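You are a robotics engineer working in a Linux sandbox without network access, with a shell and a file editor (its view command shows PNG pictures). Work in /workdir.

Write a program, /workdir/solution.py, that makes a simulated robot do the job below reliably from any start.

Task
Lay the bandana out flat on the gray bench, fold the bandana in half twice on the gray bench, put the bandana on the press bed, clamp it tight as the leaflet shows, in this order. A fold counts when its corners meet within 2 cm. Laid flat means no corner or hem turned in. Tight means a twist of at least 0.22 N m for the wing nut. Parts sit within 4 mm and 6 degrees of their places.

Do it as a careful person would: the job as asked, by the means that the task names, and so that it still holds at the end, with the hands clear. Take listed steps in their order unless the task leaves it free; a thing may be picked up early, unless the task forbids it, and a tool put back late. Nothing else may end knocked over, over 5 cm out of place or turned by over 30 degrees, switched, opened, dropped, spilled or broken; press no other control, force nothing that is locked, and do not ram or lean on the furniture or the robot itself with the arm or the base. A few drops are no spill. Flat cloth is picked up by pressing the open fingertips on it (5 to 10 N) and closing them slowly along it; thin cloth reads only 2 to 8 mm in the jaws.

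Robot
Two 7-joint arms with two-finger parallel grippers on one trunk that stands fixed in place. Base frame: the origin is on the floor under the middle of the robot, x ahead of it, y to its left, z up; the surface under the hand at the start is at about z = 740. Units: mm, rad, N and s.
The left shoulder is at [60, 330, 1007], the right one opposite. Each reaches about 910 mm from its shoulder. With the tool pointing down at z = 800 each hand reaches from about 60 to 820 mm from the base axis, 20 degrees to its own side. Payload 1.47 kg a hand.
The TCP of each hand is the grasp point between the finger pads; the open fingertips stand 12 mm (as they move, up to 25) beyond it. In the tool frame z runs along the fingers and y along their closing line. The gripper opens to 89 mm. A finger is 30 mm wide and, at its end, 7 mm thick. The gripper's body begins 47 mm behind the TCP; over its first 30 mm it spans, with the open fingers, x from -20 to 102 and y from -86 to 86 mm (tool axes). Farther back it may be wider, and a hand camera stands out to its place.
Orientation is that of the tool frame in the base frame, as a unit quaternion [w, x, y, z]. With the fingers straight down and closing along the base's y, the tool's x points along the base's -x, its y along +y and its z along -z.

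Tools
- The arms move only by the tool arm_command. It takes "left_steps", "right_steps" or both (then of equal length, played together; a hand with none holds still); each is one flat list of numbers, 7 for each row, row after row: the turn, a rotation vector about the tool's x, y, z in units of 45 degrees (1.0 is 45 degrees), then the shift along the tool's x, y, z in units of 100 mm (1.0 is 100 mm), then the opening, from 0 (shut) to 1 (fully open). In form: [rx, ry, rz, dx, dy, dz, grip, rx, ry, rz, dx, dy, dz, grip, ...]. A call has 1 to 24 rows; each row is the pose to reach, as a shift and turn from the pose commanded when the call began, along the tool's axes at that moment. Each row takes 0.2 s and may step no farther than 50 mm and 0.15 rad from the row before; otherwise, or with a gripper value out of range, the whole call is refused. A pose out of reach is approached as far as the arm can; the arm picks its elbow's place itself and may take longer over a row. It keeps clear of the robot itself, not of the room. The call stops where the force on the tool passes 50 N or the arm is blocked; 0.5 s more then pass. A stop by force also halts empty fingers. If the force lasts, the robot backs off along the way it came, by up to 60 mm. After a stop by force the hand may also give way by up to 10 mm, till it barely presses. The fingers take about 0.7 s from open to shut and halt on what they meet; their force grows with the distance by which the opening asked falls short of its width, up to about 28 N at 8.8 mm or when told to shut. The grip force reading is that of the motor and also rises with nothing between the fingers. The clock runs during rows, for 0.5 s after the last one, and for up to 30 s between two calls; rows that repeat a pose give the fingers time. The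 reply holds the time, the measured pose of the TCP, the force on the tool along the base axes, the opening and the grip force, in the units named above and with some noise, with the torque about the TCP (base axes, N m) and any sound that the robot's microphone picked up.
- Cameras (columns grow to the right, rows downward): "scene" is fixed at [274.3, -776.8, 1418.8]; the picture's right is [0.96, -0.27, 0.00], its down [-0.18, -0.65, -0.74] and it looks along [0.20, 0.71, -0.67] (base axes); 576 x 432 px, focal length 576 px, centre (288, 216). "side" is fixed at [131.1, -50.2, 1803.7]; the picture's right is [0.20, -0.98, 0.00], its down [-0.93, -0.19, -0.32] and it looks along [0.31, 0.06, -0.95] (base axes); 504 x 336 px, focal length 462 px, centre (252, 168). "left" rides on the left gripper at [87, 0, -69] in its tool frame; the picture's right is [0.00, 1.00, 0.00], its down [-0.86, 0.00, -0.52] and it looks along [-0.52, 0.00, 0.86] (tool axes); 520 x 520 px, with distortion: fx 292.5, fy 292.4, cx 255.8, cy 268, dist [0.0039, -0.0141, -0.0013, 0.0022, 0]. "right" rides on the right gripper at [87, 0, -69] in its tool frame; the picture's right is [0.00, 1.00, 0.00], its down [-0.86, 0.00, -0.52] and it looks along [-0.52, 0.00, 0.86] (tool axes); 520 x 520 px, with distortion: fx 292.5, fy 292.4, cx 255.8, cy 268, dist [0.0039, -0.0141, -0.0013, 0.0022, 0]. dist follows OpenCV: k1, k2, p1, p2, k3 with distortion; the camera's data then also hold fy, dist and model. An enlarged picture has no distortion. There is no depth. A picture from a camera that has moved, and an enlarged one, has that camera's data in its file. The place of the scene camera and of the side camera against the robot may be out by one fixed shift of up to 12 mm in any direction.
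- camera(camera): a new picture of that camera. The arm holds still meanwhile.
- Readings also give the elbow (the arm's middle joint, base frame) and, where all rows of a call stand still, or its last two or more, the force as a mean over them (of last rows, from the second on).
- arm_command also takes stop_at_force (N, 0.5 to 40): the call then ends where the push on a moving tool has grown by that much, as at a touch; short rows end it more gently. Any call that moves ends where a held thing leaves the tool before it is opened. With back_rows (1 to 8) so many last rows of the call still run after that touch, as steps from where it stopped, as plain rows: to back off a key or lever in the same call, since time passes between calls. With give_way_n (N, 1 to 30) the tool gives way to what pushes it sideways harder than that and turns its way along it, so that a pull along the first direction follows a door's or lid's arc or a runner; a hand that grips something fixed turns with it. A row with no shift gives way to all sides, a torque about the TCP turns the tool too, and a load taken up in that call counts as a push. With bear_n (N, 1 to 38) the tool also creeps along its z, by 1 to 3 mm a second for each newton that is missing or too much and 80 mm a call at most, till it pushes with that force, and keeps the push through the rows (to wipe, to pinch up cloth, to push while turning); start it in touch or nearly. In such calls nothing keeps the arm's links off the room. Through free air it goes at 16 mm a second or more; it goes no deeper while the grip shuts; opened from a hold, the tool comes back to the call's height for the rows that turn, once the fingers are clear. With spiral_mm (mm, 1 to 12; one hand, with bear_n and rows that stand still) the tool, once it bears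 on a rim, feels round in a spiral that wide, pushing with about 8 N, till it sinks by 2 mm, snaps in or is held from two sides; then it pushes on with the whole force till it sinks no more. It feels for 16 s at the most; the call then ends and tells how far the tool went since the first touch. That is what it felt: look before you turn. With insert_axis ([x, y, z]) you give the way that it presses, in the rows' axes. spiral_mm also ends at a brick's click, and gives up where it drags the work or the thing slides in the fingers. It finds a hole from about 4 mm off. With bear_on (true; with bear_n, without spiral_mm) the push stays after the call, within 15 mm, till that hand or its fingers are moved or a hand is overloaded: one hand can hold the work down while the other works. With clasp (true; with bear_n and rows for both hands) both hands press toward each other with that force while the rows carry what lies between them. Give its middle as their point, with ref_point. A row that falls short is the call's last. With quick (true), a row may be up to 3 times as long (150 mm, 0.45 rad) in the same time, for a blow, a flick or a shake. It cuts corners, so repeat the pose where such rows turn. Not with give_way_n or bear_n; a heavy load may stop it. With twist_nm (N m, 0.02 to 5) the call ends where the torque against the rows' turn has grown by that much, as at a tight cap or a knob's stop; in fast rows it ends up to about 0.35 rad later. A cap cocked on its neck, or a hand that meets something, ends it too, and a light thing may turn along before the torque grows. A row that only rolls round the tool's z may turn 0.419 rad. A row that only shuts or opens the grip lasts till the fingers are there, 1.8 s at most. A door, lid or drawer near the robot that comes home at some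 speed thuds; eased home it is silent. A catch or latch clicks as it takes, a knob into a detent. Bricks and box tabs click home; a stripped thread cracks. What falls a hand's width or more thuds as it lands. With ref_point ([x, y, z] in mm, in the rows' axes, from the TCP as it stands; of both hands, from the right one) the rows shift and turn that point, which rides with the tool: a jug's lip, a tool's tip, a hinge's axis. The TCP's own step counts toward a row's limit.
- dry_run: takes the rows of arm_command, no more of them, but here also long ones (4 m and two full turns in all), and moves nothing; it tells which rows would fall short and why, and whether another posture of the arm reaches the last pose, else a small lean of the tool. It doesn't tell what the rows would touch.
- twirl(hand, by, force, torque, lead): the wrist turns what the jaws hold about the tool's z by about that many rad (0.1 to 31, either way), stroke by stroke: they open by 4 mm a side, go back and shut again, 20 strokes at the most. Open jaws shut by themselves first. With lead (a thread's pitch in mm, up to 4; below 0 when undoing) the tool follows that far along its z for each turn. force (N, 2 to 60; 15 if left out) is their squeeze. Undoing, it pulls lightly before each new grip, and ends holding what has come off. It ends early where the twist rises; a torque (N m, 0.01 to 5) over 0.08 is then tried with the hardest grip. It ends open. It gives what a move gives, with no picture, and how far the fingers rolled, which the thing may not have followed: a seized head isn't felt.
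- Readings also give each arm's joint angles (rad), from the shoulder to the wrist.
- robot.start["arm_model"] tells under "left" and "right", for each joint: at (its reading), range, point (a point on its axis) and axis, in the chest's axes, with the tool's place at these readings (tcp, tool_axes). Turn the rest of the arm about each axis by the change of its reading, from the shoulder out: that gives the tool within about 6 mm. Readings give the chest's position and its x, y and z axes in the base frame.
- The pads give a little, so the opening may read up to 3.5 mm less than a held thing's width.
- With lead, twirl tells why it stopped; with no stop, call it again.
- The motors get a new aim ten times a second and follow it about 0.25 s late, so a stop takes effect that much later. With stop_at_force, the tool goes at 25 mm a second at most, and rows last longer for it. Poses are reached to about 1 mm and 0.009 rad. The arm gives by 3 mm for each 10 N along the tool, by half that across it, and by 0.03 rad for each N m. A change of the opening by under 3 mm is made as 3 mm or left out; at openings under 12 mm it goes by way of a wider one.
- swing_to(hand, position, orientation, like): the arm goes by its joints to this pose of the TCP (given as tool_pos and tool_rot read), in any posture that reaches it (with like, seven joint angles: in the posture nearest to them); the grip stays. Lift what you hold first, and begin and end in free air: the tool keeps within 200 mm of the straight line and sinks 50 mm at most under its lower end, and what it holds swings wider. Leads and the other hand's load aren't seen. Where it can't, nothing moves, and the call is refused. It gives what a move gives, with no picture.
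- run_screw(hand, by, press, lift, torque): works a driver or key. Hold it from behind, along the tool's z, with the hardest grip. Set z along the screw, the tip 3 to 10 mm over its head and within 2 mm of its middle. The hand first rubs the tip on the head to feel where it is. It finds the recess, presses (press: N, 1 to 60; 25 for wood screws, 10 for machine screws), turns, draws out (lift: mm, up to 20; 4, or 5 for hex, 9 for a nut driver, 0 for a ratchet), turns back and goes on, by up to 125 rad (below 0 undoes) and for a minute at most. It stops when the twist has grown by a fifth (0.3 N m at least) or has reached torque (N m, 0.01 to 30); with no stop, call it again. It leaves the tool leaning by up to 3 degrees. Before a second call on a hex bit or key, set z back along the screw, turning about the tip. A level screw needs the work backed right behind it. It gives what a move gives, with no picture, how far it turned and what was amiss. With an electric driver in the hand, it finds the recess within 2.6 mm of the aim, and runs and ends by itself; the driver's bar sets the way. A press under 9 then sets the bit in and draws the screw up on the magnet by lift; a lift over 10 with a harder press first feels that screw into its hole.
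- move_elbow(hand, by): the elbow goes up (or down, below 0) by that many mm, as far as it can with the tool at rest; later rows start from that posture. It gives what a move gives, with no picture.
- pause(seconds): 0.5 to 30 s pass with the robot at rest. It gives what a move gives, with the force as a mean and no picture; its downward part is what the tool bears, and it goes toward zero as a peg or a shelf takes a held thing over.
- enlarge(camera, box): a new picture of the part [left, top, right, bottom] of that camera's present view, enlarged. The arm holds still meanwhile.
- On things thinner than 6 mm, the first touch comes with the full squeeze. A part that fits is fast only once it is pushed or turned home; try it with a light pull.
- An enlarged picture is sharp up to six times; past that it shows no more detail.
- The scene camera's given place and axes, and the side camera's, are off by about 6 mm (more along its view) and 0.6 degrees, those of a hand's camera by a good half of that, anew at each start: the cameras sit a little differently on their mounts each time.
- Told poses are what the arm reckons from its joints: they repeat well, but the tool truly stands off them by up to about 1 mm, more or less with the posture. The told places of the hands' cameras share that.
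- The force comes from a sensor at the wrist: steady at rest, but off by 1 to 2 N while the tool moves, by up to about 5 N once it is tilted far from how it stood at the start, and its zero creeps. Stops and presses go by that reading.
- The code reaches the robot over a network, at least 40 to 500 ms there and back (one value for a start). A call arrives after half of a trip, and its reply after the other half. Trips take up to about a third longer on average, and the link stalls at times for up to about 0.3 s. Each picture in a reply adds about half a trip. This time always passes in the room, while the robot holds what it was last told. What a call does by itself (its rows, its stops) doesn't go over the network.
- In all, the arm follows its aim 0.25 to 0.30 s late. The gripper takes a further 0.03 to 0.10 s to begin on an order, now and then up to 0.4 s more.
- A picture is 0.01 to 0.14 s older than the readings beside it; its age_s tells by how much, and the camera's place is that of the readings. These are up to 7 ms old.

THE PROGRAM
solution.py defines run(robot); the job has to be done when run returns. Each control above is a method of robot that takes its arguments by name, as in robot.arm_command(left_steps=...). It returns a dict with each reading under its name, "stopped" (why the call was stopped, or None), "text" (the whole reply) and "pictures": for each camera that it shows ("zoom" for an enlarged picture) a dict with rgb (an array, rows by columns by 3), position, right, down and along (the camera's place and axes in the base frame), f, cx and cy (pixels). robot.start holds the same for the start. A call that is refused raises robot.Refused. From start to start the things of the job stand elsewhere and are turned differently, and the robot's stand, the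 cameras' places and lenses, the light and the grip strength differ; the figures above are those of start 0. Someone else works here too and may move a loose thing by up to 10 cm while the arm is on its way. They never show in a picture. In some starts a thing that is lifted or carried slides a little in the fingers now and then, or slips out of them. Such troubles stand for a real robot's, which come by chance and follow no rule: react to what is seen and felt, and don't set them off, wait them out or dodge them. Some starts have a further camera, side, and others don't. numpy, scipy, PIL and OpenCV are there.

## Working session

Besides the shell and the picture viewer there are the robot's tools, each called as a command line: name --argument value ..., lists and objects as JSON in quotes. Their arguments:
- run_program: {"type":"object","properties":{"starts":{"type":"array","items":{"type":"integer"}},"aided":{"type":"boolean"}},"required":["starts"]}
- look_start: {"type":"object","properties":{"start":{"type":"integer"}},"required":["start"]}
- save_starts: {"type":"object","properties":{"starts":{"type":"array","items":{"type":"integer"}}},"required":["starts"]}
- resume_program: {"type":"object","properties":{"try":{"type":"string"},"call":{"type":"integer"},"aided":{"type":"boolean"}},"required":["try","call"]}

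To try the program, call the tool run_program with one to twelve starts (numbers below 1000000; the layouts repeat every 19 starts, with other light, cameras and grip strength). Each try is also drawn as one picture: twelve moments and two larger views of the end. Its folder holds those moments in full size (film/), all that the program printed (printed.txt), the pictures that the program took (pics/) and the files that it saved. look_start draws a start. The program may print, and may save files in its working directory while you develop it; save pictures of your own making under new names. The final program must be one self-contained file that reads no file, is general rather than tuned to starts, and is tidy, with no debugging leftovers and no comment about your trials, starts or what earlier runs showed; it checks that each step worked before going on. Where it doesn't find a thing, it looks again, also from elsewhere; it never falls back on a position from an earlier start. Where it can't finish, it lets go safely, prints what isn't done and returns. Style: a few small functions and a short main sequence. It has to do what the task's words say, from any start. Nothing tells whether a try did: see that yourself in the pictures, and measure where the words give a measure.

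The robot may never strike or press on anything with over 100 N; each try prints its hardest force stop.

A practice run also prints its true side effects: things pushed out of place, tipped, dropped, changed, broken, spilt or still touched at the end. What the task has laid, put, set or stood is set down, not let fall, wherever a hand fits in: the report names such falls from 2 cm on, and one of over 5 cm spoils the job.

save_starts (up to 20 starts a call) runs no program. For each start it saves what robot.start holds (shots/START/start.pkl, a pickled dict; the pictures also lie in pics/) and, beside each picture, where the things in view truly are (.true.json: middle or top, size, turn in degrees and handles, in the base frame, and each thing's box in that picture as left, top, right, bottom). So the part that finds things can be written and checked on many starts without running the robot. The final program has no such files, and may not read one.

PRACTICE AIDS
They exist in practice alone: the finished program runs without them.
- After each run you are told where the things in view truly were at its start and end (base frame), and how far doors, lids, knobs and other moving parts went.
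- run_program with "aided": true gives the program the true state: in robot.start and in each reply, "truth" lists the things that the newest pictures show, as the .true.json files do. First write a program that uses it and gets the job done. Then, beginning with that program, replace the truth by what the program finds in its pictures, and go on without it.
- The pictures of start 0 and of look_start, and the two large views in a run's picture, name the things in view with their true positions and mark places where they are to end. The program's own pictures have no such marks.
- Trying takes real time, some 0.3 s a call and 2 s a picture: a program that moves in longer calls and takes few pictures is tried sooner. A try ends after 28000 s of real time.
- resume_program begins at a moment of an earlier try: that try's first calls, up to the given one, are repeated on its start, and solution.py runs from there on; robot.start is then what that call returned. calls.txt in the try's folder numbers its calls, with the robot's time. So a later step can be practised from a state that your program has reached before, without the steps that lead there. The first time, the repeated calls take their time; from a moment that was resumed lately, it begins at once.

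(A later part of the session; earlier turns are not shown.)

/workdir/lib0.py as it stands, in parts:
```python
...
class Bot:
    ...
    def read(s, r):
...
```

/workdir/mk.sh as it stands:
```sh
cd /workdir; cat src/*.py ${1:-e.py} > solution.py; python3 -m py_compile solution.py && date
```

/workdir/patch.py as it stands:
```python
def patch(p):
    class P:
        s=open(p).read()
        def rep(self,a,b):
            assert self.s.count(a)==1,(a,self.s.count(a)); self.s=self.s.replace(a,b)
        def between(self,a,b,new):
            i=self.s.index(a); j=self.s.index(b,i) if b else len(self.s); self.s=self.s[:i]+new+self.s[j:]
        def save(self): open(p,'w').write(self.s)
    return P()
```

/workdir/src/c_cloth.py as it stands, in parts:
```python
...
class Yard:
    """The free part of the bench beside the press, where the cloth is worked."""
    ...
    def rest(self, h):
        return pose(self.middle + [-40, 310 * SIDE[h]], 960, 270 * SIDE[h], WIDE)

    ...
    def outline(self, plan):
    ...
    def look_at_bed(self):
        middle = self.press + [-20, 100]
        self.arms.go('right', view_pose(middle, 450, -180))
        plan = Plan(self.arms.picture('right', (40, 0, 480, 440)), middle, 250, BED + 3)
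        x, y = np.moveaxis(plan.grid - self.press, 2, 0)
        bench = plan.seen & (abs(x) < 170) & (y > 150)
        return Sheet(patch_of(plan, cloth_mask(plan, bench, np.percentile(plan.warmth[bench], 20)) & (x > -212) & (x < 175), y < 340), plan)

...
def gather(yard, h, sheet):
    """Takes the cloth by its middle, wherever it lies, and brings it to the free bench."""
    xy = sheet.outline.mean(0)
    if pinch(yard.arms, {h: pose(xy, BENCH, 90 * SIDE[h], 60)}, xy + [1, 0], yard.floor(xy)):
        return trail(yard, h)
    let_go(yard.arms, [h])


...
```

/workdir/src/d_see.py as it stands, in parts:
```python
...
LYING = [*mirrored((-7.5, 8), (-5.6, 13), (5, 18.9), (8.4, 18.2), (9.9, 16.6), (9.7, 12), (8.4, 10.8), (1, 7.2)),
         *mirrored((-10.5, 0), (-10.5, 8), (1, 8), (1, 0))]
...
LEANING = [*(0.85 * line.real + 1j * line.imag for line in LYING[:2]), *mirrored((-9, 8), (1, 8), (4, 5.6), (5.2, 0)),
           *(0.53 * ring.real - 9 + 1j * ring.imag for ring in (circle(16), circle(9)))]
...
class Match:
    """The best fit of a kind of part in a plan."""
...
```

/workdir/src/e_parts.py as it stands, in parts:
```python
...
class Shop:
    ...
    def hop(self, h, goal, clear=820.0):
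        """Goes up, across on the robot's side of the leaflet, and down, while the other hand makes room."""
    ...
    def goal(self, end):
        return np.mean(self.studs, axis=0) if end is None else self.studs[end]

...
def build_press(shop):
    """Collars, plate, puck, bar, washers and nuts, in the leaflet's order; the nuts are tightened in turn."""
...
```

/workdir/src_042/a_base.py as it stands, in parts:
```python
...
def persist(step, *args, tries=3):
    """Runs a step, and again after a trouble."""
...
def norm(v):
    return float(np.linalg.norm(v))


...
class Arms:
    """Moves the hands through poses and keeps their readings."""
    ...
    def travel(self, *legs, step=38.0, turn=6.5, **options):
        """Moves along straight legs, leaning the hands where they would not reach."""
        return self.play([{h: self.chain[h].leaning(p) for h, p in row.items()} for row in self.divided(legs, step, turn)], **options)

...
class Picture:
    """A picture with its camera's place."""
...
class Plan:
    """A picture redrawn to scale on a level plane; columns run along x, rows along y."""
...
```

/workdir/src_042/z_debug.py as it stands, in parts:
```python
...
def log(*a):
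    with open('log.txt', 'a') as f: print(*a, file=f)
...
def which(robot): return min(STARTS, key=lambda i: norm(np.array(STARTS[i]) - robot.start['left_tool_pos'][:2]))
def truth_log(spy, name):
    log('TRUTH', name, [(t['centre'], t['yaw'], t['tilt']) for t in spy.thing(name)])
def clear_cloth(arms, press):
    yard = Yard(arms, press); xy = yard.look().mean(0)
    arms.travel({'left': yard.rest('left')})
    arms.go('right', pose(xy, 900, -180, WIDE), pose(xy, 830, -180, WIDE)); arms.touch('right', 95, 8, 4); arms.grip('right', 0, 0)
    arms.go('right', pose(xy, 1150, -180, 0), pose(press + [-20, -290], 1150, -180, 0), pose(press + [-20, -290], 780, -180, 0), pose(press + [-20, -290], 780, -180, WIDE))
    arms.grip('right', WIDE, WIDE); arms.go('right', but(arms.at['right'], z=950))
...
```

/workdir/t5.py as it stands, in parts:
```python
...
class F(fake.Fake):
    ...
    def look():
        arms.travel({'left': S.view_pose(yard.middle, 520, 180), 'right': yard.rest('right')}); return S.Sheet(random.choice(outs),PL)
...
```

```bash
cd /workdir && python3 - <<'E'
from patch import patch
f=patch('src/z_debug.py')
f.rep("xy = yard.look().mean(0)","xy = yard.look().outline.mean(0)")
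f.save()
E
cat > e.py <<'E'
CAP = 3150
def forced(yard, inset):
    k = which(yard.arms.robot)
    if getattr(yard, 'was_forced', 0) >= (2 if k in (18, 1) else 1): return False
    yard.was_forced = getattr(yard, 'was_forced', 0) + 1; log('FORCED', inset); return True
def job(robot):
    if which(robot) in (17, 18, 0, 1, 4, 6):
        arms = Arms(robot); shop = persist(set_up, arms); yard = Yard(arms, shop.goal(None))
        persist(fold_bandana, yard, tries=6); log('CLOTH DONE')
        gather(yard, 'right', yard.look_at_bed()); yard.was_forced = 0
        persist(fold_bandana, yard, tries=6); log('CLOTH DONE')
        return
    arms = Arms(robot); shop = persist(set_up, arms); clear_cloth(arms, shop.press)
    arms.travel({'right': shop.rest('right')})
    closer, stand_up, state = shop.closer, shop.stand_up, {'flip': 0 if which(robot) in (14,) else 1}
    def closer2(h, kind, *a, **k):
        m = closer(h, kind, *a, **k)
        if m and kind == 'nut' and state['flip'] and (m.shape is LYING or m.shape is LEANING): m.angle += 180; log('FLIPPED')
        if m and kind == 'nut': truth_log(robot, 'wing nut')
        return m
    def stand_up2(nut, yaw):
        state['flip'] = 0; stand_up(nut, yaw)
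    shop.closer, shop.stand_up = closer2, stand_up2
    build_press(shop); shop.hop('right', shop.rest('right'), 880); log('ENDED')
E
./mk.sh && cat >> t5.py <<'E'
E
sed -i 's/^S.show_cloth=/S.forced=lambda *a:random.random()<0.5\nS.show_cloth=/' t5.py && python3 t5.py 2>&1 | tail -20
cat > t15.py <<'E'
import pickle,cv2,numpy as np,sys,glob,re
sys.path.insert(0,'/workdir'); import solution as S
def load(d,n):
    p,truth,kw,_=pickle.load(open(f'{d}/p{n:03d}.pkl','rb')); p['rgb']=cv2.imread(f'{d}/p{n:03d}.png')[...,::-1].copy(); return S.Picture(p),truth
out=[]
for d in sorted(glob.glob('runs/04[02]_*')):
    L=open(d+'/log.txt').read().split('\n'); n=None; xy=None; kind=None
    for l in L:
        m=re.match(r'(\d+) pic',l)
        if m: n=int(m.group(1))
        m=re.match(r'CLOSER (\w+) washer ([\d.]+) \[\s*([-\d.]+)\s+([-\d.]+)\s*\]',l)
        if m:
            pic,t=load(d,n); plan=S.Plan(pic,[float(m[3]),float(m[4])],24,pic.place[2]-160,6); w=S.Match(plan,'washer',sizes=(0.96,1.0,1.04,1.08))
            reach=np.linalg.norm(plan.grid-w.xy,axis=2); out.append(('C'+m[1][0],round(w.score,2),round(S.Match(plan,'post',reach<3,(0.96,1.0,1.04)).score,2)))
        m=re.match(r'TILE (\w+) \[.*?\] ([\d.]+) \[\s*([-\d.]+)\s+([-\d.]+)\s*\]',l)
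        if m: kind,xy=m[1],[float(m[3]),float(m[4])]
        if l.startswith('CHECK') and kind=='washer':
            pic,t=load(d,n); plan=S.Plan(pic,xy,34,754,3); w=S.Match(plan,'washer',sizes=(1.0,1.06))
            reach=np.linalg.norm(plan.grid-w.xy,axis=2); out.append(('T',round(w.score,2),round(S.Match(plan,'post',reach<3,(0.96,1.0,1.04)).score,2)))
for k in ('Cl','Cr','T'): print(k,' '.join('%.2f/%.2f'%o[1:] for o in sorted(out) if o[0]==k))
E
python3 t15.py
```

```text
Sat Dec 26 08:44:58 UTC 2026
410
0 flat ok
0 f2 trouble the second fold is not true
0 down ok
0 bed ok
0 all trouble the bandana does not lie flat
1 flat ok
1 f2 trouble the second fold is not true
1 down ok
1 bed ok
1 all trouble the first fold is not true
2 flat ok
2 f2 trouble the second fold is not true
2 down ok
2 bed ok
2 all trouble the first fold is not true
Cl 0.42/0.86 0.46/0.91 0.47/0.88 0.47/0.88 0.47/0.88 0.47/0.88 0.47/0.90 0.50/0.92 0.54/0.89 0.55/0.91 0.56/0.24 0.57/0.89 0.57/0.90 0.57/0.90 0.57/0.90 0.57/0.90 0.57/0.90 0.57/0.90 0.57/0.91 0.58/0.90 0.58/0.90 0.58/0.90 0.58/0.91 0.58/0.91 0.58/0.91 0.59/0.90 0.60/0.28 0.60/0.91 0.61/0.24 0.70/0.23 0.75/0.30 0.77/0.19 0.77/0.30 0.77/0.31 0.77/0.35 0.78/0.19 0.78/0.19 0.78/0.22 0.78/0.32 0.78/0.36 0.79/0.31 0.80/0.18 0.80/0.20 0.80/0.21 0.80/0.23 0.80/0.25 0.80/0.31 0.80/0.33 0.80/0.33 0.80/0.35 0.81/0.28 0.81/0.29 0.81/0.34 0.81/0.41 0.82/0.20 0.82/0.24 0.82/0.31 0.82/0.34 0.83/0.20 0.83/0.28 0.83/0.33 0.84/0.33 0.84/0.33 0.85/0.36 0.86/0.31 0.88/0.33 0.89/0.35
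Cr 0.87/0.36 0.87/0.36 0.88/0.28 0.88/0.35 0.88/0.35 0.89/0.28 0.89/0.33 0.89/0.34 0.89/0.35 0.89/0.35 0.90/0.28 0.90/0.28 0.90/0.29 0.90/0.29 0.90/0.33 0.90/0.34 0.90/0.36 0.90/0.36 0.91/0.28 0.91/0.29 0.91/0.29 0.91/0.29 0.91/0.29 0.91/0.29 0.91/0.29 0.91/0.36 0.91/0.36 0.91/0.37 0.92/0.28 0.92/0.28 0.92/0.29 0.93/0.28 0.93/0.29 0.93/0.31 0.93/0.35 0.93/0.36 0.93/0.37
T 0.49/0.91 0.53/0.88 0.59/0.75 0.60/0.85 0.60/0.90 0.61/0.89 0.61/0.89 0.61/0.89 0.62/0.89 0.62/0.89 0.62/0.89 0.62/0.89 0.62/0.89 0.62/0.90 0.62/0.92 0.63/0.88 0.63/0.89 0.63/0.90 0.64/0.89 0.64/0.89 0.65/0.90 0.66/0.94 0.66/0.95 0.67/0.93 0.71/0.94 0.73/0.91 0.75/0.31 0.77/0.28 0.77/0.32 0.78/0.29 0.79/0.25 0.79/0.28 0.79/0.32 0.80/0.29 0.80/0.30 0.81/0.26 0.81/0.35 0.82/0.30 0.83/0.28 0.83/0.29 0.83/0.29 0.84/0.28 0.84/0.30 0.84/0.31 0.84/0.31 0.84/0.34 0.85/0.28 0.85/0.29 0.85/0.30 0.85/0.30 0.85/0.38 0.86/0.29 0.87/0.29 0.87/0.29 0.87/0.29 0.88/0.30 0.88/0.31 0.89/0.28 0.89/0.28 0.89/0.34 0.90/0.29 0.90/0.29 0.90/0.30 0.90/0.38 0.92/0.36 0.93/0.36 0.94/0.39
```

run_program --starts '[112,113,114,115,118,101,109,106,103,104,116,117]' --aided true

```text
start 112: the program ran to its end; ended at 1010 s after 406 calls; force stops 0; side effects: none; picture: runs/043_start112/film.png
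truly, at the start (base frame, mm): bandana middle [508.0, 31.0, 759.0], its own corners [[382.0, 21.0, 749.0], [494.0, 44.0, 741.0], [635.0, -16.0, 741.0], [450.0, 37.0, 775.0]], 20% lying open; gray bench top [718.0, 40.0, 740.0], turned -90.0 degrees; press bed top [533.0, -285.0, 756.0], turned -90.0 degrees; diamond resist plate middle [527.0, 305.0, 770.0], turned -91.0 degrees; pressure puck middle [401.0, 247.0, 757.0], turned -91.0 degrees; clamp bar middle [530.0, 440.0, 762.0], turned -91.0 degrees; stop collar middle [443.0, 376.0, 757.0], turned -91.0 degrees; steel washer middle [611.0, 243.0, 757.0], turned -91.0 degrees; stop collar middle [613.0, 373.0, 757.0], turned -91.0 degrees; steel washer middle [670.0, 241.0, 757.0], turned -91.0 degrees; wing nut middle [414.0, 500.0, 748.0], turned -174.0 degrees; wing nut middle [812.0, 311.0, 748.0], turned -14.0 degrees; shibori press middle [533.0, -285.0, 782.0], turned -90.0 degrees; press parts board middle [528.0, 340.0, 750.0], turned -91.0 degrees
truly, at the end (base frame, mm): bandana middle [520.0, -590.0, 758.0], its own corners [[414.0, -648.0, 741.0], [522.0, -566.0, 741.0], [616.0, -560.0, 740.0], [475.0, -674.0, 728.0]], 26% lying open; gray bench top [718.0, 40.0, 740.0], turned -90.0 degrees; press bed top [532.0, -284.0, 756.0], turned -90.0 degrees; diamond resist plate middle [533.0, -284.0, 776.0], turned -90.0 degrees; pressure puck middle [533.0, -284.0, 784.0], turned -92.0 degrees; clamp bar middle [532.0, -284.0, 801.0], turned -90.0 degrees; stop collar middle [672.0, -283.0, 760.0], turned -92.0 degrees; steel washer middle [392.0, -284.0, 810.0], turned -138.0 degrees; stop collar middle [393.0, -284.0, 760.0], turned -92.0 degrees; steel washer middle [672.0, -283.0, 809.0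], turned -129.0 degrees; wing nut middle [392.0, -284.0, 822.0], turned -9.0 degrees; wing nut middle [672.0, -284.0, 821.0], turned 90.0 degrees; press parts board middle [528.0, 340.0, 750.0], turned -91.0 degrees; shibori press middle [532.0, -284.0, 782.0], turned -90.0 degrees

start 113: the program ran to its end; ended at 547 s after 184 calls; force stops 1, the hardest at 50 N; side effects: none; picture: runs/043_start113/film.png
truly, at the start (base frame, mm): bandana middle [471.0, -21.0, 764.0], its own corners [[364.0, 29.0, 750.0], [453.0, -21.0, 741.0], [576.0, -71.0, 741.0], [425.0, -5.0, 792.0]], 18% lying open; gray bench top [618.0, 40.0, 740.0], turned -90.0 degrees; press bed top [433.0, -285.0, 756.0], turned -90.0 degrees; diamond resist plate middle [413.0, 344.0, 770.0], turned -92.0 degrees; pressure puck middle [286.0, 289.0, 757.0], turned -92.0 degrees; clamp bar middle [419.0, 479.0, 762.0], turned -92.0 degrees; stop collar middle [331.0, 417.0, 757.0], turned -92.0 degrees; steel washer middle [496.0, 281.0, 757.0], turned -92.0 degrees; stop collar middle [501.0, 411.0, 757.0], turned -92.0 degrees; steel washer middle [556.0, 279.0, 757.0], turned -92.0 degrees; wing nut middle [369.0, 243.0, 748.0], turned -28.0 degrees; wing nut middle [706.0, 481.0, 748.0], turned 56.0 degrees; press parts board middle [415.0, 379.0, 750.0], turned -92.0 degrees; shibori press middle [433.0, -285.0, 782.0], turned -90.0 degrees; press leaflet middle [750.0, -42.0, 873.0], turned -83.0 degrees
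truly, at the end (base frame, mm): bandana middle [502.0, -3.0, 754.0], its own corners [[612.0, -53.0, 742.0], [419.0, 45.0, 745.0], [554.0, 172.0, 741.0], [507.0, 25.0, 748.0]], 31% lying open; gray bench top [618.0, 40.0, 740.0], turned -90.0 degrees; press bed top [433.0, -285.0, 756.0], turned -90.0 degrees; diamond resist plate middle [413.0, 344.0, 770.0], turned -92.0 degrees; pressure puck middle [286.0, 289.0, 757.0], turned -92.0 degrees; clamp bar middle [419.0, 479.0, 762.0], turned -92.0 degrees; stop collar middle [331.0, 417.0, 757.0], turned -92.0 degrees; steel washer middle [496.0, 281.0, 757.0], turned -92.0 degrees; stop collar middle [501.0, 411.0, 757.0], turned -92.0 degrees; steel washer middle [556.0, 279.0, 757.0], turned -92.0 degrees; wing nut middle [368.0, 243.0, 748.0], turned -25.0 degrees; shibori press middle [433.0, -285.0, 782.0], turned -90.0 degrees; press leaflet middle [750.0, -42.0, 873.0], turned -83.0 degrees
Setback: a hand fell short of its goal
Setback: the second fold is not true
exception, see log

start 114: the program ran to its end; ended at 1411 s after 534 calls; force stops 0; side effects: none; picture: runs/043_start114/film.png
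truly, at the start (base frame, mm): bandana middle [508.0, 29.0, 767.0], its own corners [[420.0, 99.0, 741.0], [506.0, 31.0, 741.0], [565.0, -64.0, 741.0], [513.0, 75.0, 779.0]], 17% lying open; gray bench top [618.0, -10.0, 740.0], turned -90.0 degrees; press bed top [433.0, -335.0, 756.0], turned -90.0 degrees; diamond resist plate middle [438.0, 283.0, 770.0], turned -85.0 degrees; pressure puck middle [319.0, 211.0, 757.0], turned -85.0 degrees; clamp bar middle [425.0, 417.0, 762.0], turned -85.0 degrees; stop collar middle [347.0, 345.0, 757.0], turned -85.0 degrees; steel washer middle [528.0, 230.0, 757.0], turned -85.0 degrees; stop collar middle [516.0, 360.0, 757.0], turned -85.0 degrees; steel washer middle [587.0, 236.0, 757.0], turned -85.0 degrees; wing nut middle [244.0, 289.0, 748.0], turned 0.0 degrees; wing nut middle [663.0, 260.0, 748.0], turned 60.0 degrees; press parts board middle [434.0, 317.0, 750.0], turned -85.0 degrees; shibori press middle [433.0, -335.0, 782.0], turned -90.0 degrees; press leaflet middle [770.0, -76.0, 873.0], turned -75.0 degrees
truly, at the end (base frame, mm): bandana middle [406.0, -627.0, 765.0], its own corners [[333.0, -542.0, 741.0], [423.0, -616.0, 741.0], [473.0, -662.0, 740.0], [416.0, -618.0, 776.0]], 16% lying open; gray bench top [618.0, -10.0, 740.0], turned -90.0 degrees; press bed top [433.0, -335.0, 756.0], turned -90.0 degrees; diamond resist plate middle [434.0, -334.0, 776.0], turned -90.0 degrees; pressure puck middle [434.0, -334.0, 784.0], turned -85.0 degrees; clamp bar middle [433.0, -334.0, 801.0], turned -90.0 degrees; stop collar middle [574.0, -335.0, 760.0], turned -95.0 degrees; steel washer middle [573.0, -334.0, 809.0], turned -128.0 degrees; stop collar middle [294.0, -335.0, 760.0],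 turned -84.0 degrees; steel washer middle [294.0, -334.0, 811.0], turned -146.0 degrees; wing nut middle [293.0, -335.0, 822.0], turned 159.0 degrees; wing nut middle [573.0, -335.0, 820.0], turned 2.0 degrees; press parts board middle [434.0, 317.0, 750.0], turned -85.0 degrees; shibori press middle [433.0, -335.0, 782.0], turned -90.0 degrees

start 115: the program ran to its end; ended at 802 s after 299 calls; force stops 0; side effects: bandana is still touched; picture: runs/043_start115/film.png
truly, at the start (base frame, mm): bandana middle [399.0, 95.0, 760.0], its own corners [[308.0, 144.0, 742.0], [394.0, 98.0, 741.0], [501.0, 36.0, 741.0], [353.0, 109.0, 770.0]], 18% lying open; gray bench top [618.0, 90.0, 740.0], turned -90.0 degrees; press bed top [433.0, -235.0, 756.0], turned -90.0 degrees; diamond resist plate middle [433.0, 380.0, 770.0], turned -90.0 degrees; pressure puck middle [308.0, 320.0, 757.0], turned -90.0 degrees; clamp bar middle [433.0, 515.0, 762.0], turned -90.0 degrees; stop collar middle [348.0, 450.0, 757.0], turned -90.0 degrees; steel washer middle [518.0, 320.0, 757.0], turned -90.0 degrees; stop collar middle [518.0, 450.0, 757.0], turned -90.0 degrees; steel washer middle [578.0, 320.0, 757.0], turned -90.0 degrees; wing nut middle [255.0, 394.0, 756.0], turned 98.0 degrees; wing nut middle [672.0, 339.0, 748.0], turned 33.0 degrees; shibori press middle [433.0, -235.0, 782.0], turned -90.0 degrees; press leaflet middle [747.0, 52.0, 873.0], turned -89.0 degrees; press parts board middle [433.0, 415.0, 750.0], turned -90.0 degrees
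truly, at the end (base frame, mm): bandana middle [330.0, 171.0, 1016.0], its own corners [[337.0, 161.0, 824.0], [331.0, 214.0, 868.0], [330.0, 218.0, 1178.0], [337.0, 210.0, 1007.0]], 7% lying open; gray bench top [618.0, 90.0, 740.0], turned -90.0 degrees; press bed top [433.0, -235.0, 756.0], turned -90.0 degrees; diamond resist plate middle [433.0, 380.0, 770.0], turned -90.0 degrees; pressure puck middle [308.0, 320.0, 757.0], turned -90.0 degrees; clamp bar middle [433.0, 515.0, 762.0], turned -90.0 degrees; stop collar middle [348.0, 450.0, 757.0], turned -90.0 degrees; steel washer middle [518.0, 320.0, 757.0], turned -90.0 degrees; stop collar middle [518.0, 450.0, 757.0], turned -90.0 degrees; steel washer middle [578.0, 320.0, 757.0], turned -90.0 degrees; wing nut middle [255.0, 394.0, 756.0], turned 98.0 degrees; wing nut middle [672.0, 339.0, 748.0], turned 33.0 degrees; shibori press middle [433.0, -235.0, 782.0], turned -90.0 degrees
Setback: the bandana cannot be lifted for the second fold
Setback: the second fold is not true
Setback: the bandana did not come onto the bed in shape
exception, see log

start 118: the program ran to its end; ended at 1088 s after 438 calls; force stops 0; side effects: none; picture: runs/043_start118/film.png
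truly, at the start (base frame, mm): bandana middle [431.0, 85.0, 762.0], its own corners [[334.0, 126.0, 747.0], [402.0, 83.0, 741.0], [537.0, 71.0, 741.0], [411.0, 100.0, 799.0]], 18% lying open; gray bench top [618.0, 90.0, 740.0], turned -90.0 degrees; press bed top [433.0, -235.0, 756.0], turned -90.0 degrees; diamond resist plate middle [416.0, 398.0, 770.0], turned -88.0 degrees; pressure puck middle [293.0, 335.0, 757.0], turned -88.0 degrees; clamp bar middle [359.0, 525.0, 762.0], turned 91.0 degrees; stop collar middle [329.0, 466.0, 757.0], turned -88.0 degrees; steel washer middle [503.0, 341.0, 757.0], turned -88.0 degrees; stop collar middle [499.0, 471.0, 757.0], turned -88.0 degrees; steel washer middle [563.0, 342.0, 757.0], turned -88.0 degrees; wing nut middle [266.0, 464.0, 758.0], turned -88.0 degrees; wing nut middle [647.0, 273.0, 748.0], turned 115.0 degrees; shibori press middle [433.0, -235.0, 782.0], turned -90.0 degrees
truly, at the end (base frame, mm): bandana middle [400.0, -538.0, 763.0], its own corners [[288.0, -516.0, 744.0], [406.0, -576.0, 741.0], [480.0, -535.0, 741.0], [366.0, -536.0, 796.0]], 16% lying open; gray bench top [618.0, 90.0, 740.0], turned -90.0 degrees; press bed top [432.0, -234.0, 756.0], turned -90.0 degrees; diamond resist plate middle [433.0, -233.0, 776.0], turned -90.0 degrees; pressure puck middle [433.0, -233.0, 784.0], turned -88.0 degrees; clamp bar middle [433.0, -234.0, 801.0], turned 90.0 degrees; stop collar middle [573.0, -233.0, 760.0], turned -88.0 degrees; steel washer middle [572.0, -234.0, 809.0], turned 151.0 degrees; stop collar middle [292.0, -234.0, 760.0], turned -88.0 degrees; steel washer middle [292.0, -234.0, 810.0], turned -158.0 degrees; wing nut middle [292.0, -235.0, 822.0], turned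 -16.0 degrees; wing nut middle [572.0, -234.0, 821.0], turned 170.0 degrees; press parts board middle [415.0, 433.0, 750.0], turned -88.0 degrees; shibori press middle [432.0, -234.0, 782.0], turned -90.0 degrees

start 101: the program ran to its end; ended at 1145 s after 452 calls; force stops 0; side effects: none; picture: runs/043_start101/film.png
truly, at the start (base frame, mm): bandana middle [450.0, 114.0, 761.0], its own corners [[373.0, 186.0, 741.0], [436.0, 114.0, 741.0], [547.0, 50.0, 741.0], [423.0, 130.0, 776.0]], 18% lying open; gray bench top [618.0, 90.0, 740.0], turned -90.0 degrees; press bed top [433.0, -235.0, 756.0], turned -90.0 degrees; diamond resist plate middle [417.0, 398.0, 770.0], turned -93.0 degrees; pressure puck middle [290.0, 344.0, 757.0], turned -93.0 degrees; clamp bar middle [424.0, 533.0, 762.0], turned -93.0 degrees; stop collar middle [336.0, 472.0, 757.0], turned -93.0 degrees; steel washer middle [500.0, 334.0, 757.0], turned -93.0 degrees; stop collar middle [506.0, 464.0, 757.0], turned -93.0 degrees; steel washer middle [559.0, 331.0, 757.0], turned -93.0 degrees; wing nut middle [241.0, 370.0, 756.0], turned 150.0 degrees; wing nut middle [650.0, 341.0, 748.0], turned -70.0 degrees; press parts board middle [419.0, 433.0, 750.0], turned -93.0 degrees; shibori press middle [433.0, -235.0, 782.0], turned -90.0 degrees; press leaflet middle [767.0, 12.0, 873.0], turned -104.0 degrees
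truly, at the end (base frame, mm): bandana middle [419.0, -515.0, 763.0], its own corners [[377.0, -465.0, 743.0], [445.0, -494.0, 741.0], [499.0, -536.0, 741.0], [385.0, -525.0, 821.0]], 17% lying open; gray bench top [618.0, 90.0, 740.0], turned -90.0 degrees; press bed top [433.0, -235.0, 756.0], turned -90.0 degrees; diamond resist plate middle [434.0, -235.0, 776.0], turned -90.0 degrees; pressure puck middle [433.0, -235.0, 784.0], turned -93.0 degrees; clamp bar middle [433.0, -235.0, 801.0], turned -90.0 degrees; stop collar middle [573.0, -234.0, 760.0], turned -93.0 degrees; steel washer middle [293.0, -234.0, 810.0], turned -161.0 degrees; stop collar middle [293.0, -235.0, 760.0], turned -93.0 degrees; steel washer middle [573.0, -235.0, 810.0], turned -140.0 degrees; wing nut middle [293.0, -235.0, 821.0], turned -8.0 degrees; wing nut middle [573.0, -235.0, 821.0], turned -80.0 degrees; press parts board middle [419.0, 433.0, 750.0], turned -93.0 degrees; shibori press middle [433.0, -235.0, 782.0], turned -90.0 degrees

start 109: the program ran to its end; ended at 1376 s after 488 calls; force stops 0; side effects: none; picture: runs/043_start109/film.png
truly, at the start (base frame, mm): bandana middle [439.0, -18.0, 763.0], its own corners [[331.0, 9.0, 741.0], [413.0, 1.0, 741.0], [553.0, -63.0, 741.0], [412.0, 11.0, 781.0]], 18% lying open; gray bench top [668.0, -10.0, 740.0], turned -90.0 degrees; press bed top [483.0, -335.0, 756.0], turned -90.0 degrees; diamond resist plate middle [509.0, 311.0, 770.0], turned -89.0 degrees; pressure puck middle [319.0, 256.0, 754.0], turned -1.0 degrees; clamp bar middle [507.0, 446.0, 762.0], turned -89.0 degrees; stop collar middle [423.0, 379.0, 757.0], turned -89.0 degrees; steel washer middle [595.0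, 252.0, 757.0], turned -89.0 degrees; stop collar middle [593.0, 382.0, 757.0], turned -89.0 degrees; steel washer middle [655.0, 253.0, 757.0], turned -89.0 degrees; wing nut middle [295.0, 313.0, 748.0], turned 72.0 degrees; wing nut middle [646.0, 157.0, 748.0], turned -136.0 degrees; press parts board middle [508.0, 346.0, 750.0], turned -89.0 degrees; shibori press middle [483.0, -335.0, 782.0], turned -90.0 degrees
truly, at the end (base frame, mm): bandana middle [459.0, -633.0, 761.0], its own corners [[340.0, -582.0, 741.0], [474.0, -629.0, 741.0], [564.0, -630.0, 741.0], [457.0, -621.0, 805.0]], 19% lying open; gray bench top [668.0, -10.0, 740.0], turned -90.0 degrees; press bed top [483.0, -335.0, 756.0], turned -90.0 degrees; diamond resist plate middle [484.0, -334.0, 776.0], turned -90.0 degrees; pressure puck middle [483.0, -334.0, 784.0], turned -1.0 degrees; clamp bar middle [483.0, -334.0, 801.0], turned -90.0 degrees; stop collar middle [344.0, -335.0, 760.0], turned -89.0 degrees; steel washer middle [623.0, -334.0, 810.0], turned -129.0 degrees; stop collar middle [623.0, -334.0, 760.0], turned -89.0 degrees; steel washer middle [343.0, -335.0, 810.0], turned -144.0 degrees; wing nut middle [343.0, -335.0, 821.0], turned 174.0 degrees; wing nut middle [623.0, -335.0, 821.0], turned -36.0 degrees; press parts board middle [508.0, 346.0, 750.0], turned -89.0 degrees; shibori press middle [483.0, -335.0, 782.0], turned -90.0 degrees

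start 106: the program ran to its end; ended at 1054 s after 440 calls; force stops 0; side effects: none; picture: runs/043_start106/film.png
truly, at the start (base frame, mm): bandana middle [550.0, 53.0, 761.0], its own corners [[465.0, 128.0, 747.0], [525.0, 82.0, 741.0], [629.0, -33.0, 741.0], [534.0, 81.0, 779.0]], 18% lying open; gray bench top [718.0, 40.0, 740.0], turned -90.0 degrees; press bed top [533.0, -285.0, 756.0], turned -90.0 degrees; diamond resist plate middle [517.0, 334.0, 770.0], turned -87.0 degrees; pressure puck middle [395.0, 269.0, 757.0], turned -87.0 degrees; clamp bar middle [511.0, 469.0, 762.0], turned -87.0 degrees; stop collar middle [429.0, 400.0, 757.0], turned -87.0 degrees; steel washer middle [605.0, 278.0, 757.0], turned -87.0 degrees; stop collar middle [599.0, 408.0, 757.0], turned -87.0 degrees; steel washer middle [665.0, 281.0, 757.0], turned -87.0 degrees; wing nut middle [366.0, 397.0, 758.0], turned -87.0 degrees; wing nut middle [810.0, 399.0, 748.0], turned -92.0 degrees; press parts board middle [515.0, 369.0, 750.0], turned -87.0 degrees; shibori press middle [533.0, -285.0, 782.0], turned -90.0 degrees
truly, at the end (base frame, mm): bandana middle [516.0, -572.0, 767.0], its own corners [[514.0, -486.0, 741.0], [573.0, -588.0, 741.0], [573.0, -621.0, 741.0], [491.0, -549.0, 809.0]], 15% lying open; gray bench top [718.0, 40.0, 740.0], turned -90.0 degrees; press bed top [533.0, -285.0, 756.0], turned -90.0 degrees; diamond resist plate middle [534.0, -285.0, 776.0], turned -90.0 degrees; pressure puck middle [534.0, -285.0, 784.0], turned -86.0 degrees; clamp bar middle [533.0, -285.0, 801.0], turned -90.0 degrees; stop collar middle [673.0, -284.0, 760.0], turned -67.0 degrees; steel washer middle [673.0, -285.0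, 811.0], turned 105.0 degrees; stop collar middle [394.0, -286.0, 760.0], turned -87.0 degrees; steel washer middle [392.0, -286.0, 809.0], turned -144.0 degrees; wing nut middle [393.0, -285.0, 820.0], turned 67.0 degrees; wing nut middle [673.0, -284.0, 822.0], turned 119.0 degrees; press parts board middle [515.0, 369.0, 750.0], turned -87.0 degrees; shibori press middle [533.0, -285.0, 782.0], turned -90.0 degrees

start 103: the program ran to its end; ended at 934 s after 383 calls; force stops 0; side effects: none; picture: runs/043_start103/film.png
truly, at the start (base frame, mm): bandana middle [566.0, 159.0, 764.0], its own corners [[467.0, 214.0, 743.0], [559.0, 161.0, 741.0], [671.0, 100.0, 741.0], [546.0, 163.0, 796.0]], 18% lying open; gray bench top [718.0, 190.0, 740.0], turned -90.0 degrees; press bed top [533.0, -135.0, 756.0], turned -90.0 degrees; diamond resist plate middle [528.0, 490.0, 770.0], turned -91.0 degrees; pressure puck middle [354.0, 392.0, 754.0], turned 96.0 degrees; clamp bar middle [531.0, 625.0, 762.0], turned -91.0 degrees; stop collar middle [445.0, 561.0, 757.0], turned -91.0 degrees; steel washer middle [612.0, 428.0, 757.0], turned -91.0 degrees; stop collar middle [615.0, 558.0, 757.0], turned -91.0 degrees; steel washer middle [672.0, 427.0, 757.0], turned -91.0 degrees; wing nut middle [348.0, 533.0, 756.0], turned -107.0 degrees; wing nut middle [763.0, 524.0, 748.0], turned -79.0 degrees; shibori press middle [533.0, -135.0, 782.0], turned -90.0 degrees
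truly, at the end (base frame, mm): bandana middle [512.0, -417.0, 760.0], its own corners [[485.0, -322.0, 748.0], [520.0, -387.0, 741.0], [597.0, -414.0, 741.0], [498.0, -543.0, 741.0]], 22% lying open; gray bench top [718.0, 190.0, 740.0], turned -90.0 degrees; press bed top [532.0, -134.0, 756.0], turned -90.0 degrees; diamond resist plate middle [533.0, -133.0, 776.0], turned -90.0 degrees; pressure puck middle [533.0, -133.0, 784.0], turned 93.0 degrees; clamp bar middle [532.0, -134.0, 801.0], turned -90.0 degrees; stop collar middle [672.0, -134.0, 760.0], turned -91.0 degrees; steel washer middle [672.0, -133.0, 809.0], turned -145.0 degrees; stop collar middle [392.0, -134.0, 760.0], turned -113.0 degrees; steel washer middle [393.0, -133.0, 810.0], turned -160.0 degrees; wing nut middle [392.0, -134.0, 822.0], turned -7.0 degrees; wing nut middle [672.0, -134.0, 821.0], turned -99.0 degrees; press parts board middle [529.0, 525.0, 750.0], turned -91.0 degrees; shibori press middle [532.0, -134.0, 782.0], turned -90.0 degrees

start 104: the program ran to its end; ended at 711 s after 247 calls; force stops 0; side effects: bandana is still touched; picture: runs/043_start104/film.png
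truly, at the start (base frame, mm): bandana middle [384.0, 149.0, 761.0], its own corners [[270.0, 156.0, 751.0], [372.0, 153.0, 741.0], [500.0, 115.0, 741.0], [340.0, 163.0, 778.0]], 18% lying open; gray bench top [618.0, 140.0, 740.0], turned -90.0 degrees; press bed top [433.0, -185.0, 756.0], turned -90.0 degrees; diamond resist plate middle [412.0, 426.0, 770.0], turned -87.0 degrees; pressure puck middle [291.0, 359.0, 757.0], turned -87.0 degrees; clamp bar middle [390.0, 595.0, 756.0], turned 87.0 degrees; stop collar middle [324.0, 491.0, 757.0], turned -87.0 degrees; steel washer middle [500.0, 371.0, 757.0], turned -87.0 degrees; stop collar middle [493.0, 501.0, 757.0], turned -87.0 degrees; steel washer middle [560.0, 374.0, 757.0], turned -87.0 degrees; wing nut middle [242.0, 457.0, 756.0], turned 141.0 degrees; wing nut middle [643.0, 405.0, 748.0], turned -73.0 degrees; shibori press middle [433.0, -185.0, 782.0], turned -90.0 degrees; press parts board middle [410.0, 461.0, 750.0], turned -87.0 degrees; press leaflet middle [762.0, 137.0, 873.0], turned -92.0 degrees
truly, at the end (base frame, mm): bandana middle [484.0, 158.0, 759.0], its own corners [[528.0, 283.0, 773.0], [522.0, 278.0, 791.0], [538.0, -41.0, 773.0], [361.0, 136.0, 749.0]], 36% lying open; gray bench top [618.0, 140.0, 740.0], turned -90.0 degrees; press bed top [433.0, -188.0, 756.0], turned -89.0 degrees; diamond resist plate middle [412.0, 426.0, 770.0], turned -87.0 degrees; pressure puck middle [291.0, 359.0, 757.0], turned -87.0 degrees; clamp bar middle [390.0, 595.0, 756.0], turned 87.0 degrees; stop collar middle [324.0, 491.0, 757.0], turned -87.0 degrees; steel washer middle [500.0, 371.0, 757.0], turned -87.0 degrees; stop collar middle [493.0, 501.0, 757.0], turned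 -87.0 degrees; steel washer middle [560.0, 374.0, 757.0], turned -87.0 degrees; wing nut middle [244.0, 456.0, 756.0], turned 141.0 degrees; wing nut middle [643.0, 405.0, 748.0], turned -73.0 degrees; shibori press middle [433.0, -188.0, 782.0], turned -89.0 degrees; press parts board middle [410.0, 461.0, 750.0], turned -87.0 degrees; press leaflet middle [762.0, 137.0, 873.0], turned -92.0 degrees
Setback: the first fold is not true
exception, see log

start 116: the program ran to its end; ended at 1248 s after 483 calls; force stops 0; side effects: none; picture: runs/043_start116/film.png
truly, at the start (base frame, mm): bandana middle [485.0, 126.0, 765.0], its own corners [[379.0, 160.0, 747.0], [464.0, 137.0, 741.0], [597.0, 83.0, 741.0], [445.0, 159.0, 781.0]], 17% lying open; gray bench top [668.0, 140.0, 740.0], turned -90.0 degrees; press bed top [483.0, -185.0, 756.0], turned -90.0 degrees; diamond resist plate middle [481.0, 426.0, 770.0], turned -92.0 degrees; pressure puck middle [353.0, 371.0, 757.0], turned -92.0 degrees; clamp bar middle [486.0, 560.0, 762.0], turned -92.0 degrees; stop collar middle [399.0, 499.0, 757.0], turned -92.0 degrees; steel washer middle [563.0, 362.0, 757.0], turned -92.0 degrees; stop collar middle [568.0, 492.0, 757.0], turned -92.0 degrees; steel washer middle [623.0, 360.0, 757.0], turned -92.0 degrees; wing nut middle [291.0, 386.0, 748.0], turned 6.0 degrees; wing nut middle [678.0, 574.0, 748.0], turned 21.0 degrees; press parts board middle [482.0, 461.0, 750.0], turned -92.0 degrees; shibori press middle [483.0, -185.0, 782.0], turned -90.0 degrees; press leaflet middle [794.0, 74.0, 873.0], turned -82.0 degrees
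truly, at the end (base frame, mm):

start 117: the program ran to its end; ended at 752 s after 270 calls; force stops 0; side effects: bandana is still touched; picture: runs/043_start117/film.png
truly, at the start (base frame, mm): bandana middle [487.0, 83.0, 767.0], its own corners [[382.0, 121.0, 741.0], [480.0, 81.0, 741.0], [556.0, 15.0, 741.0], [483.0, 125.0, 792.0]], 16% lying open; gray bench top [668.0, 40.0, 740.0], turned -90.0 degrees; press bed top [483.0, -285.0, 756.0], turned -90.0 degrees; diamond resist plate middle [483.0, 330.0, 770.0], turned -90.0 degrees; pressure puck middle [358.0, 270.0, 757.0], turned -90.0 degrees; clamp bar middle [514.0, 496.0, 757.0], turned 103.0 degrees; stop collar middle [398.0, 400.0, 757.0], turned -90.0 degrees; steel washer middle [568.0, 270.0, 757.0], turned -90.0 degrees; stop collar middle [568.0, 400.0, 757.0], turned -90.0 degrees; steel washer middle [628.0, 270.0, 757.0], turned -90.0 degrees; wing nut middle [308.0, 307.0, 756.0], turned 86.0 degrees; wing nut middle [764.0, 292.0, 748.0], turned 41.0 degrees; press parts board middle [483.0, 365.0, 750.0], turned -90.0 degrees; press leaflet middle [792.0, -1.0, 873.0], turned -82.0 degrees; shibori press middle [483.0, -285.0, 782.0], turned -90.0 degrees
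truly, at the end (base frame, mm): bandana middle [374.0, -26.0, 749.0], its own corners [[386.0, -190.0, 761.0], [513.0, -42.0, 752.0], [323.0, 199.0, 761.0], [508.0, -17.0, 749.0]], 41% lying open; gray bench top [668.0, 40.0, 740.0], turned -90.0 degrees; press bed top [483.0, -285.0, 756.0], turned -90.0 degrees; diamond resist plate middle [483.0, 330.0, 770.0], turned -90.0 degrees; pressure puck middle [358.0, 270.0, 757.0], turned -90.0 degrees; clamp bar middle [514.0, 496.0, 757.0], turned 103.0 degrees; stop collar middle [398.0, 400.0, 757.0], turned -90.0 degrees; steel washer middle [568.0, 270.0, 757.0], turned -90.0 degrees; stop collar middle [568.0, 400.0, 757.0], turned -90.0 degrees; steel washer middle [628.0, 270.0, 757.0], turned -90.0 degrees; wing nut middle [308.0, 309.0, 756.0], turned 86.0 degrees; wing nut middle [764.0, 292.0, 748.0], turned 41.0 degrees; shibori press middle [483.0, -285.0, 782.0], turned -90.0 degrees; press parts board middle [483.0, 365.0, 750.0], turned -90.0 degrees
exception, see log
```

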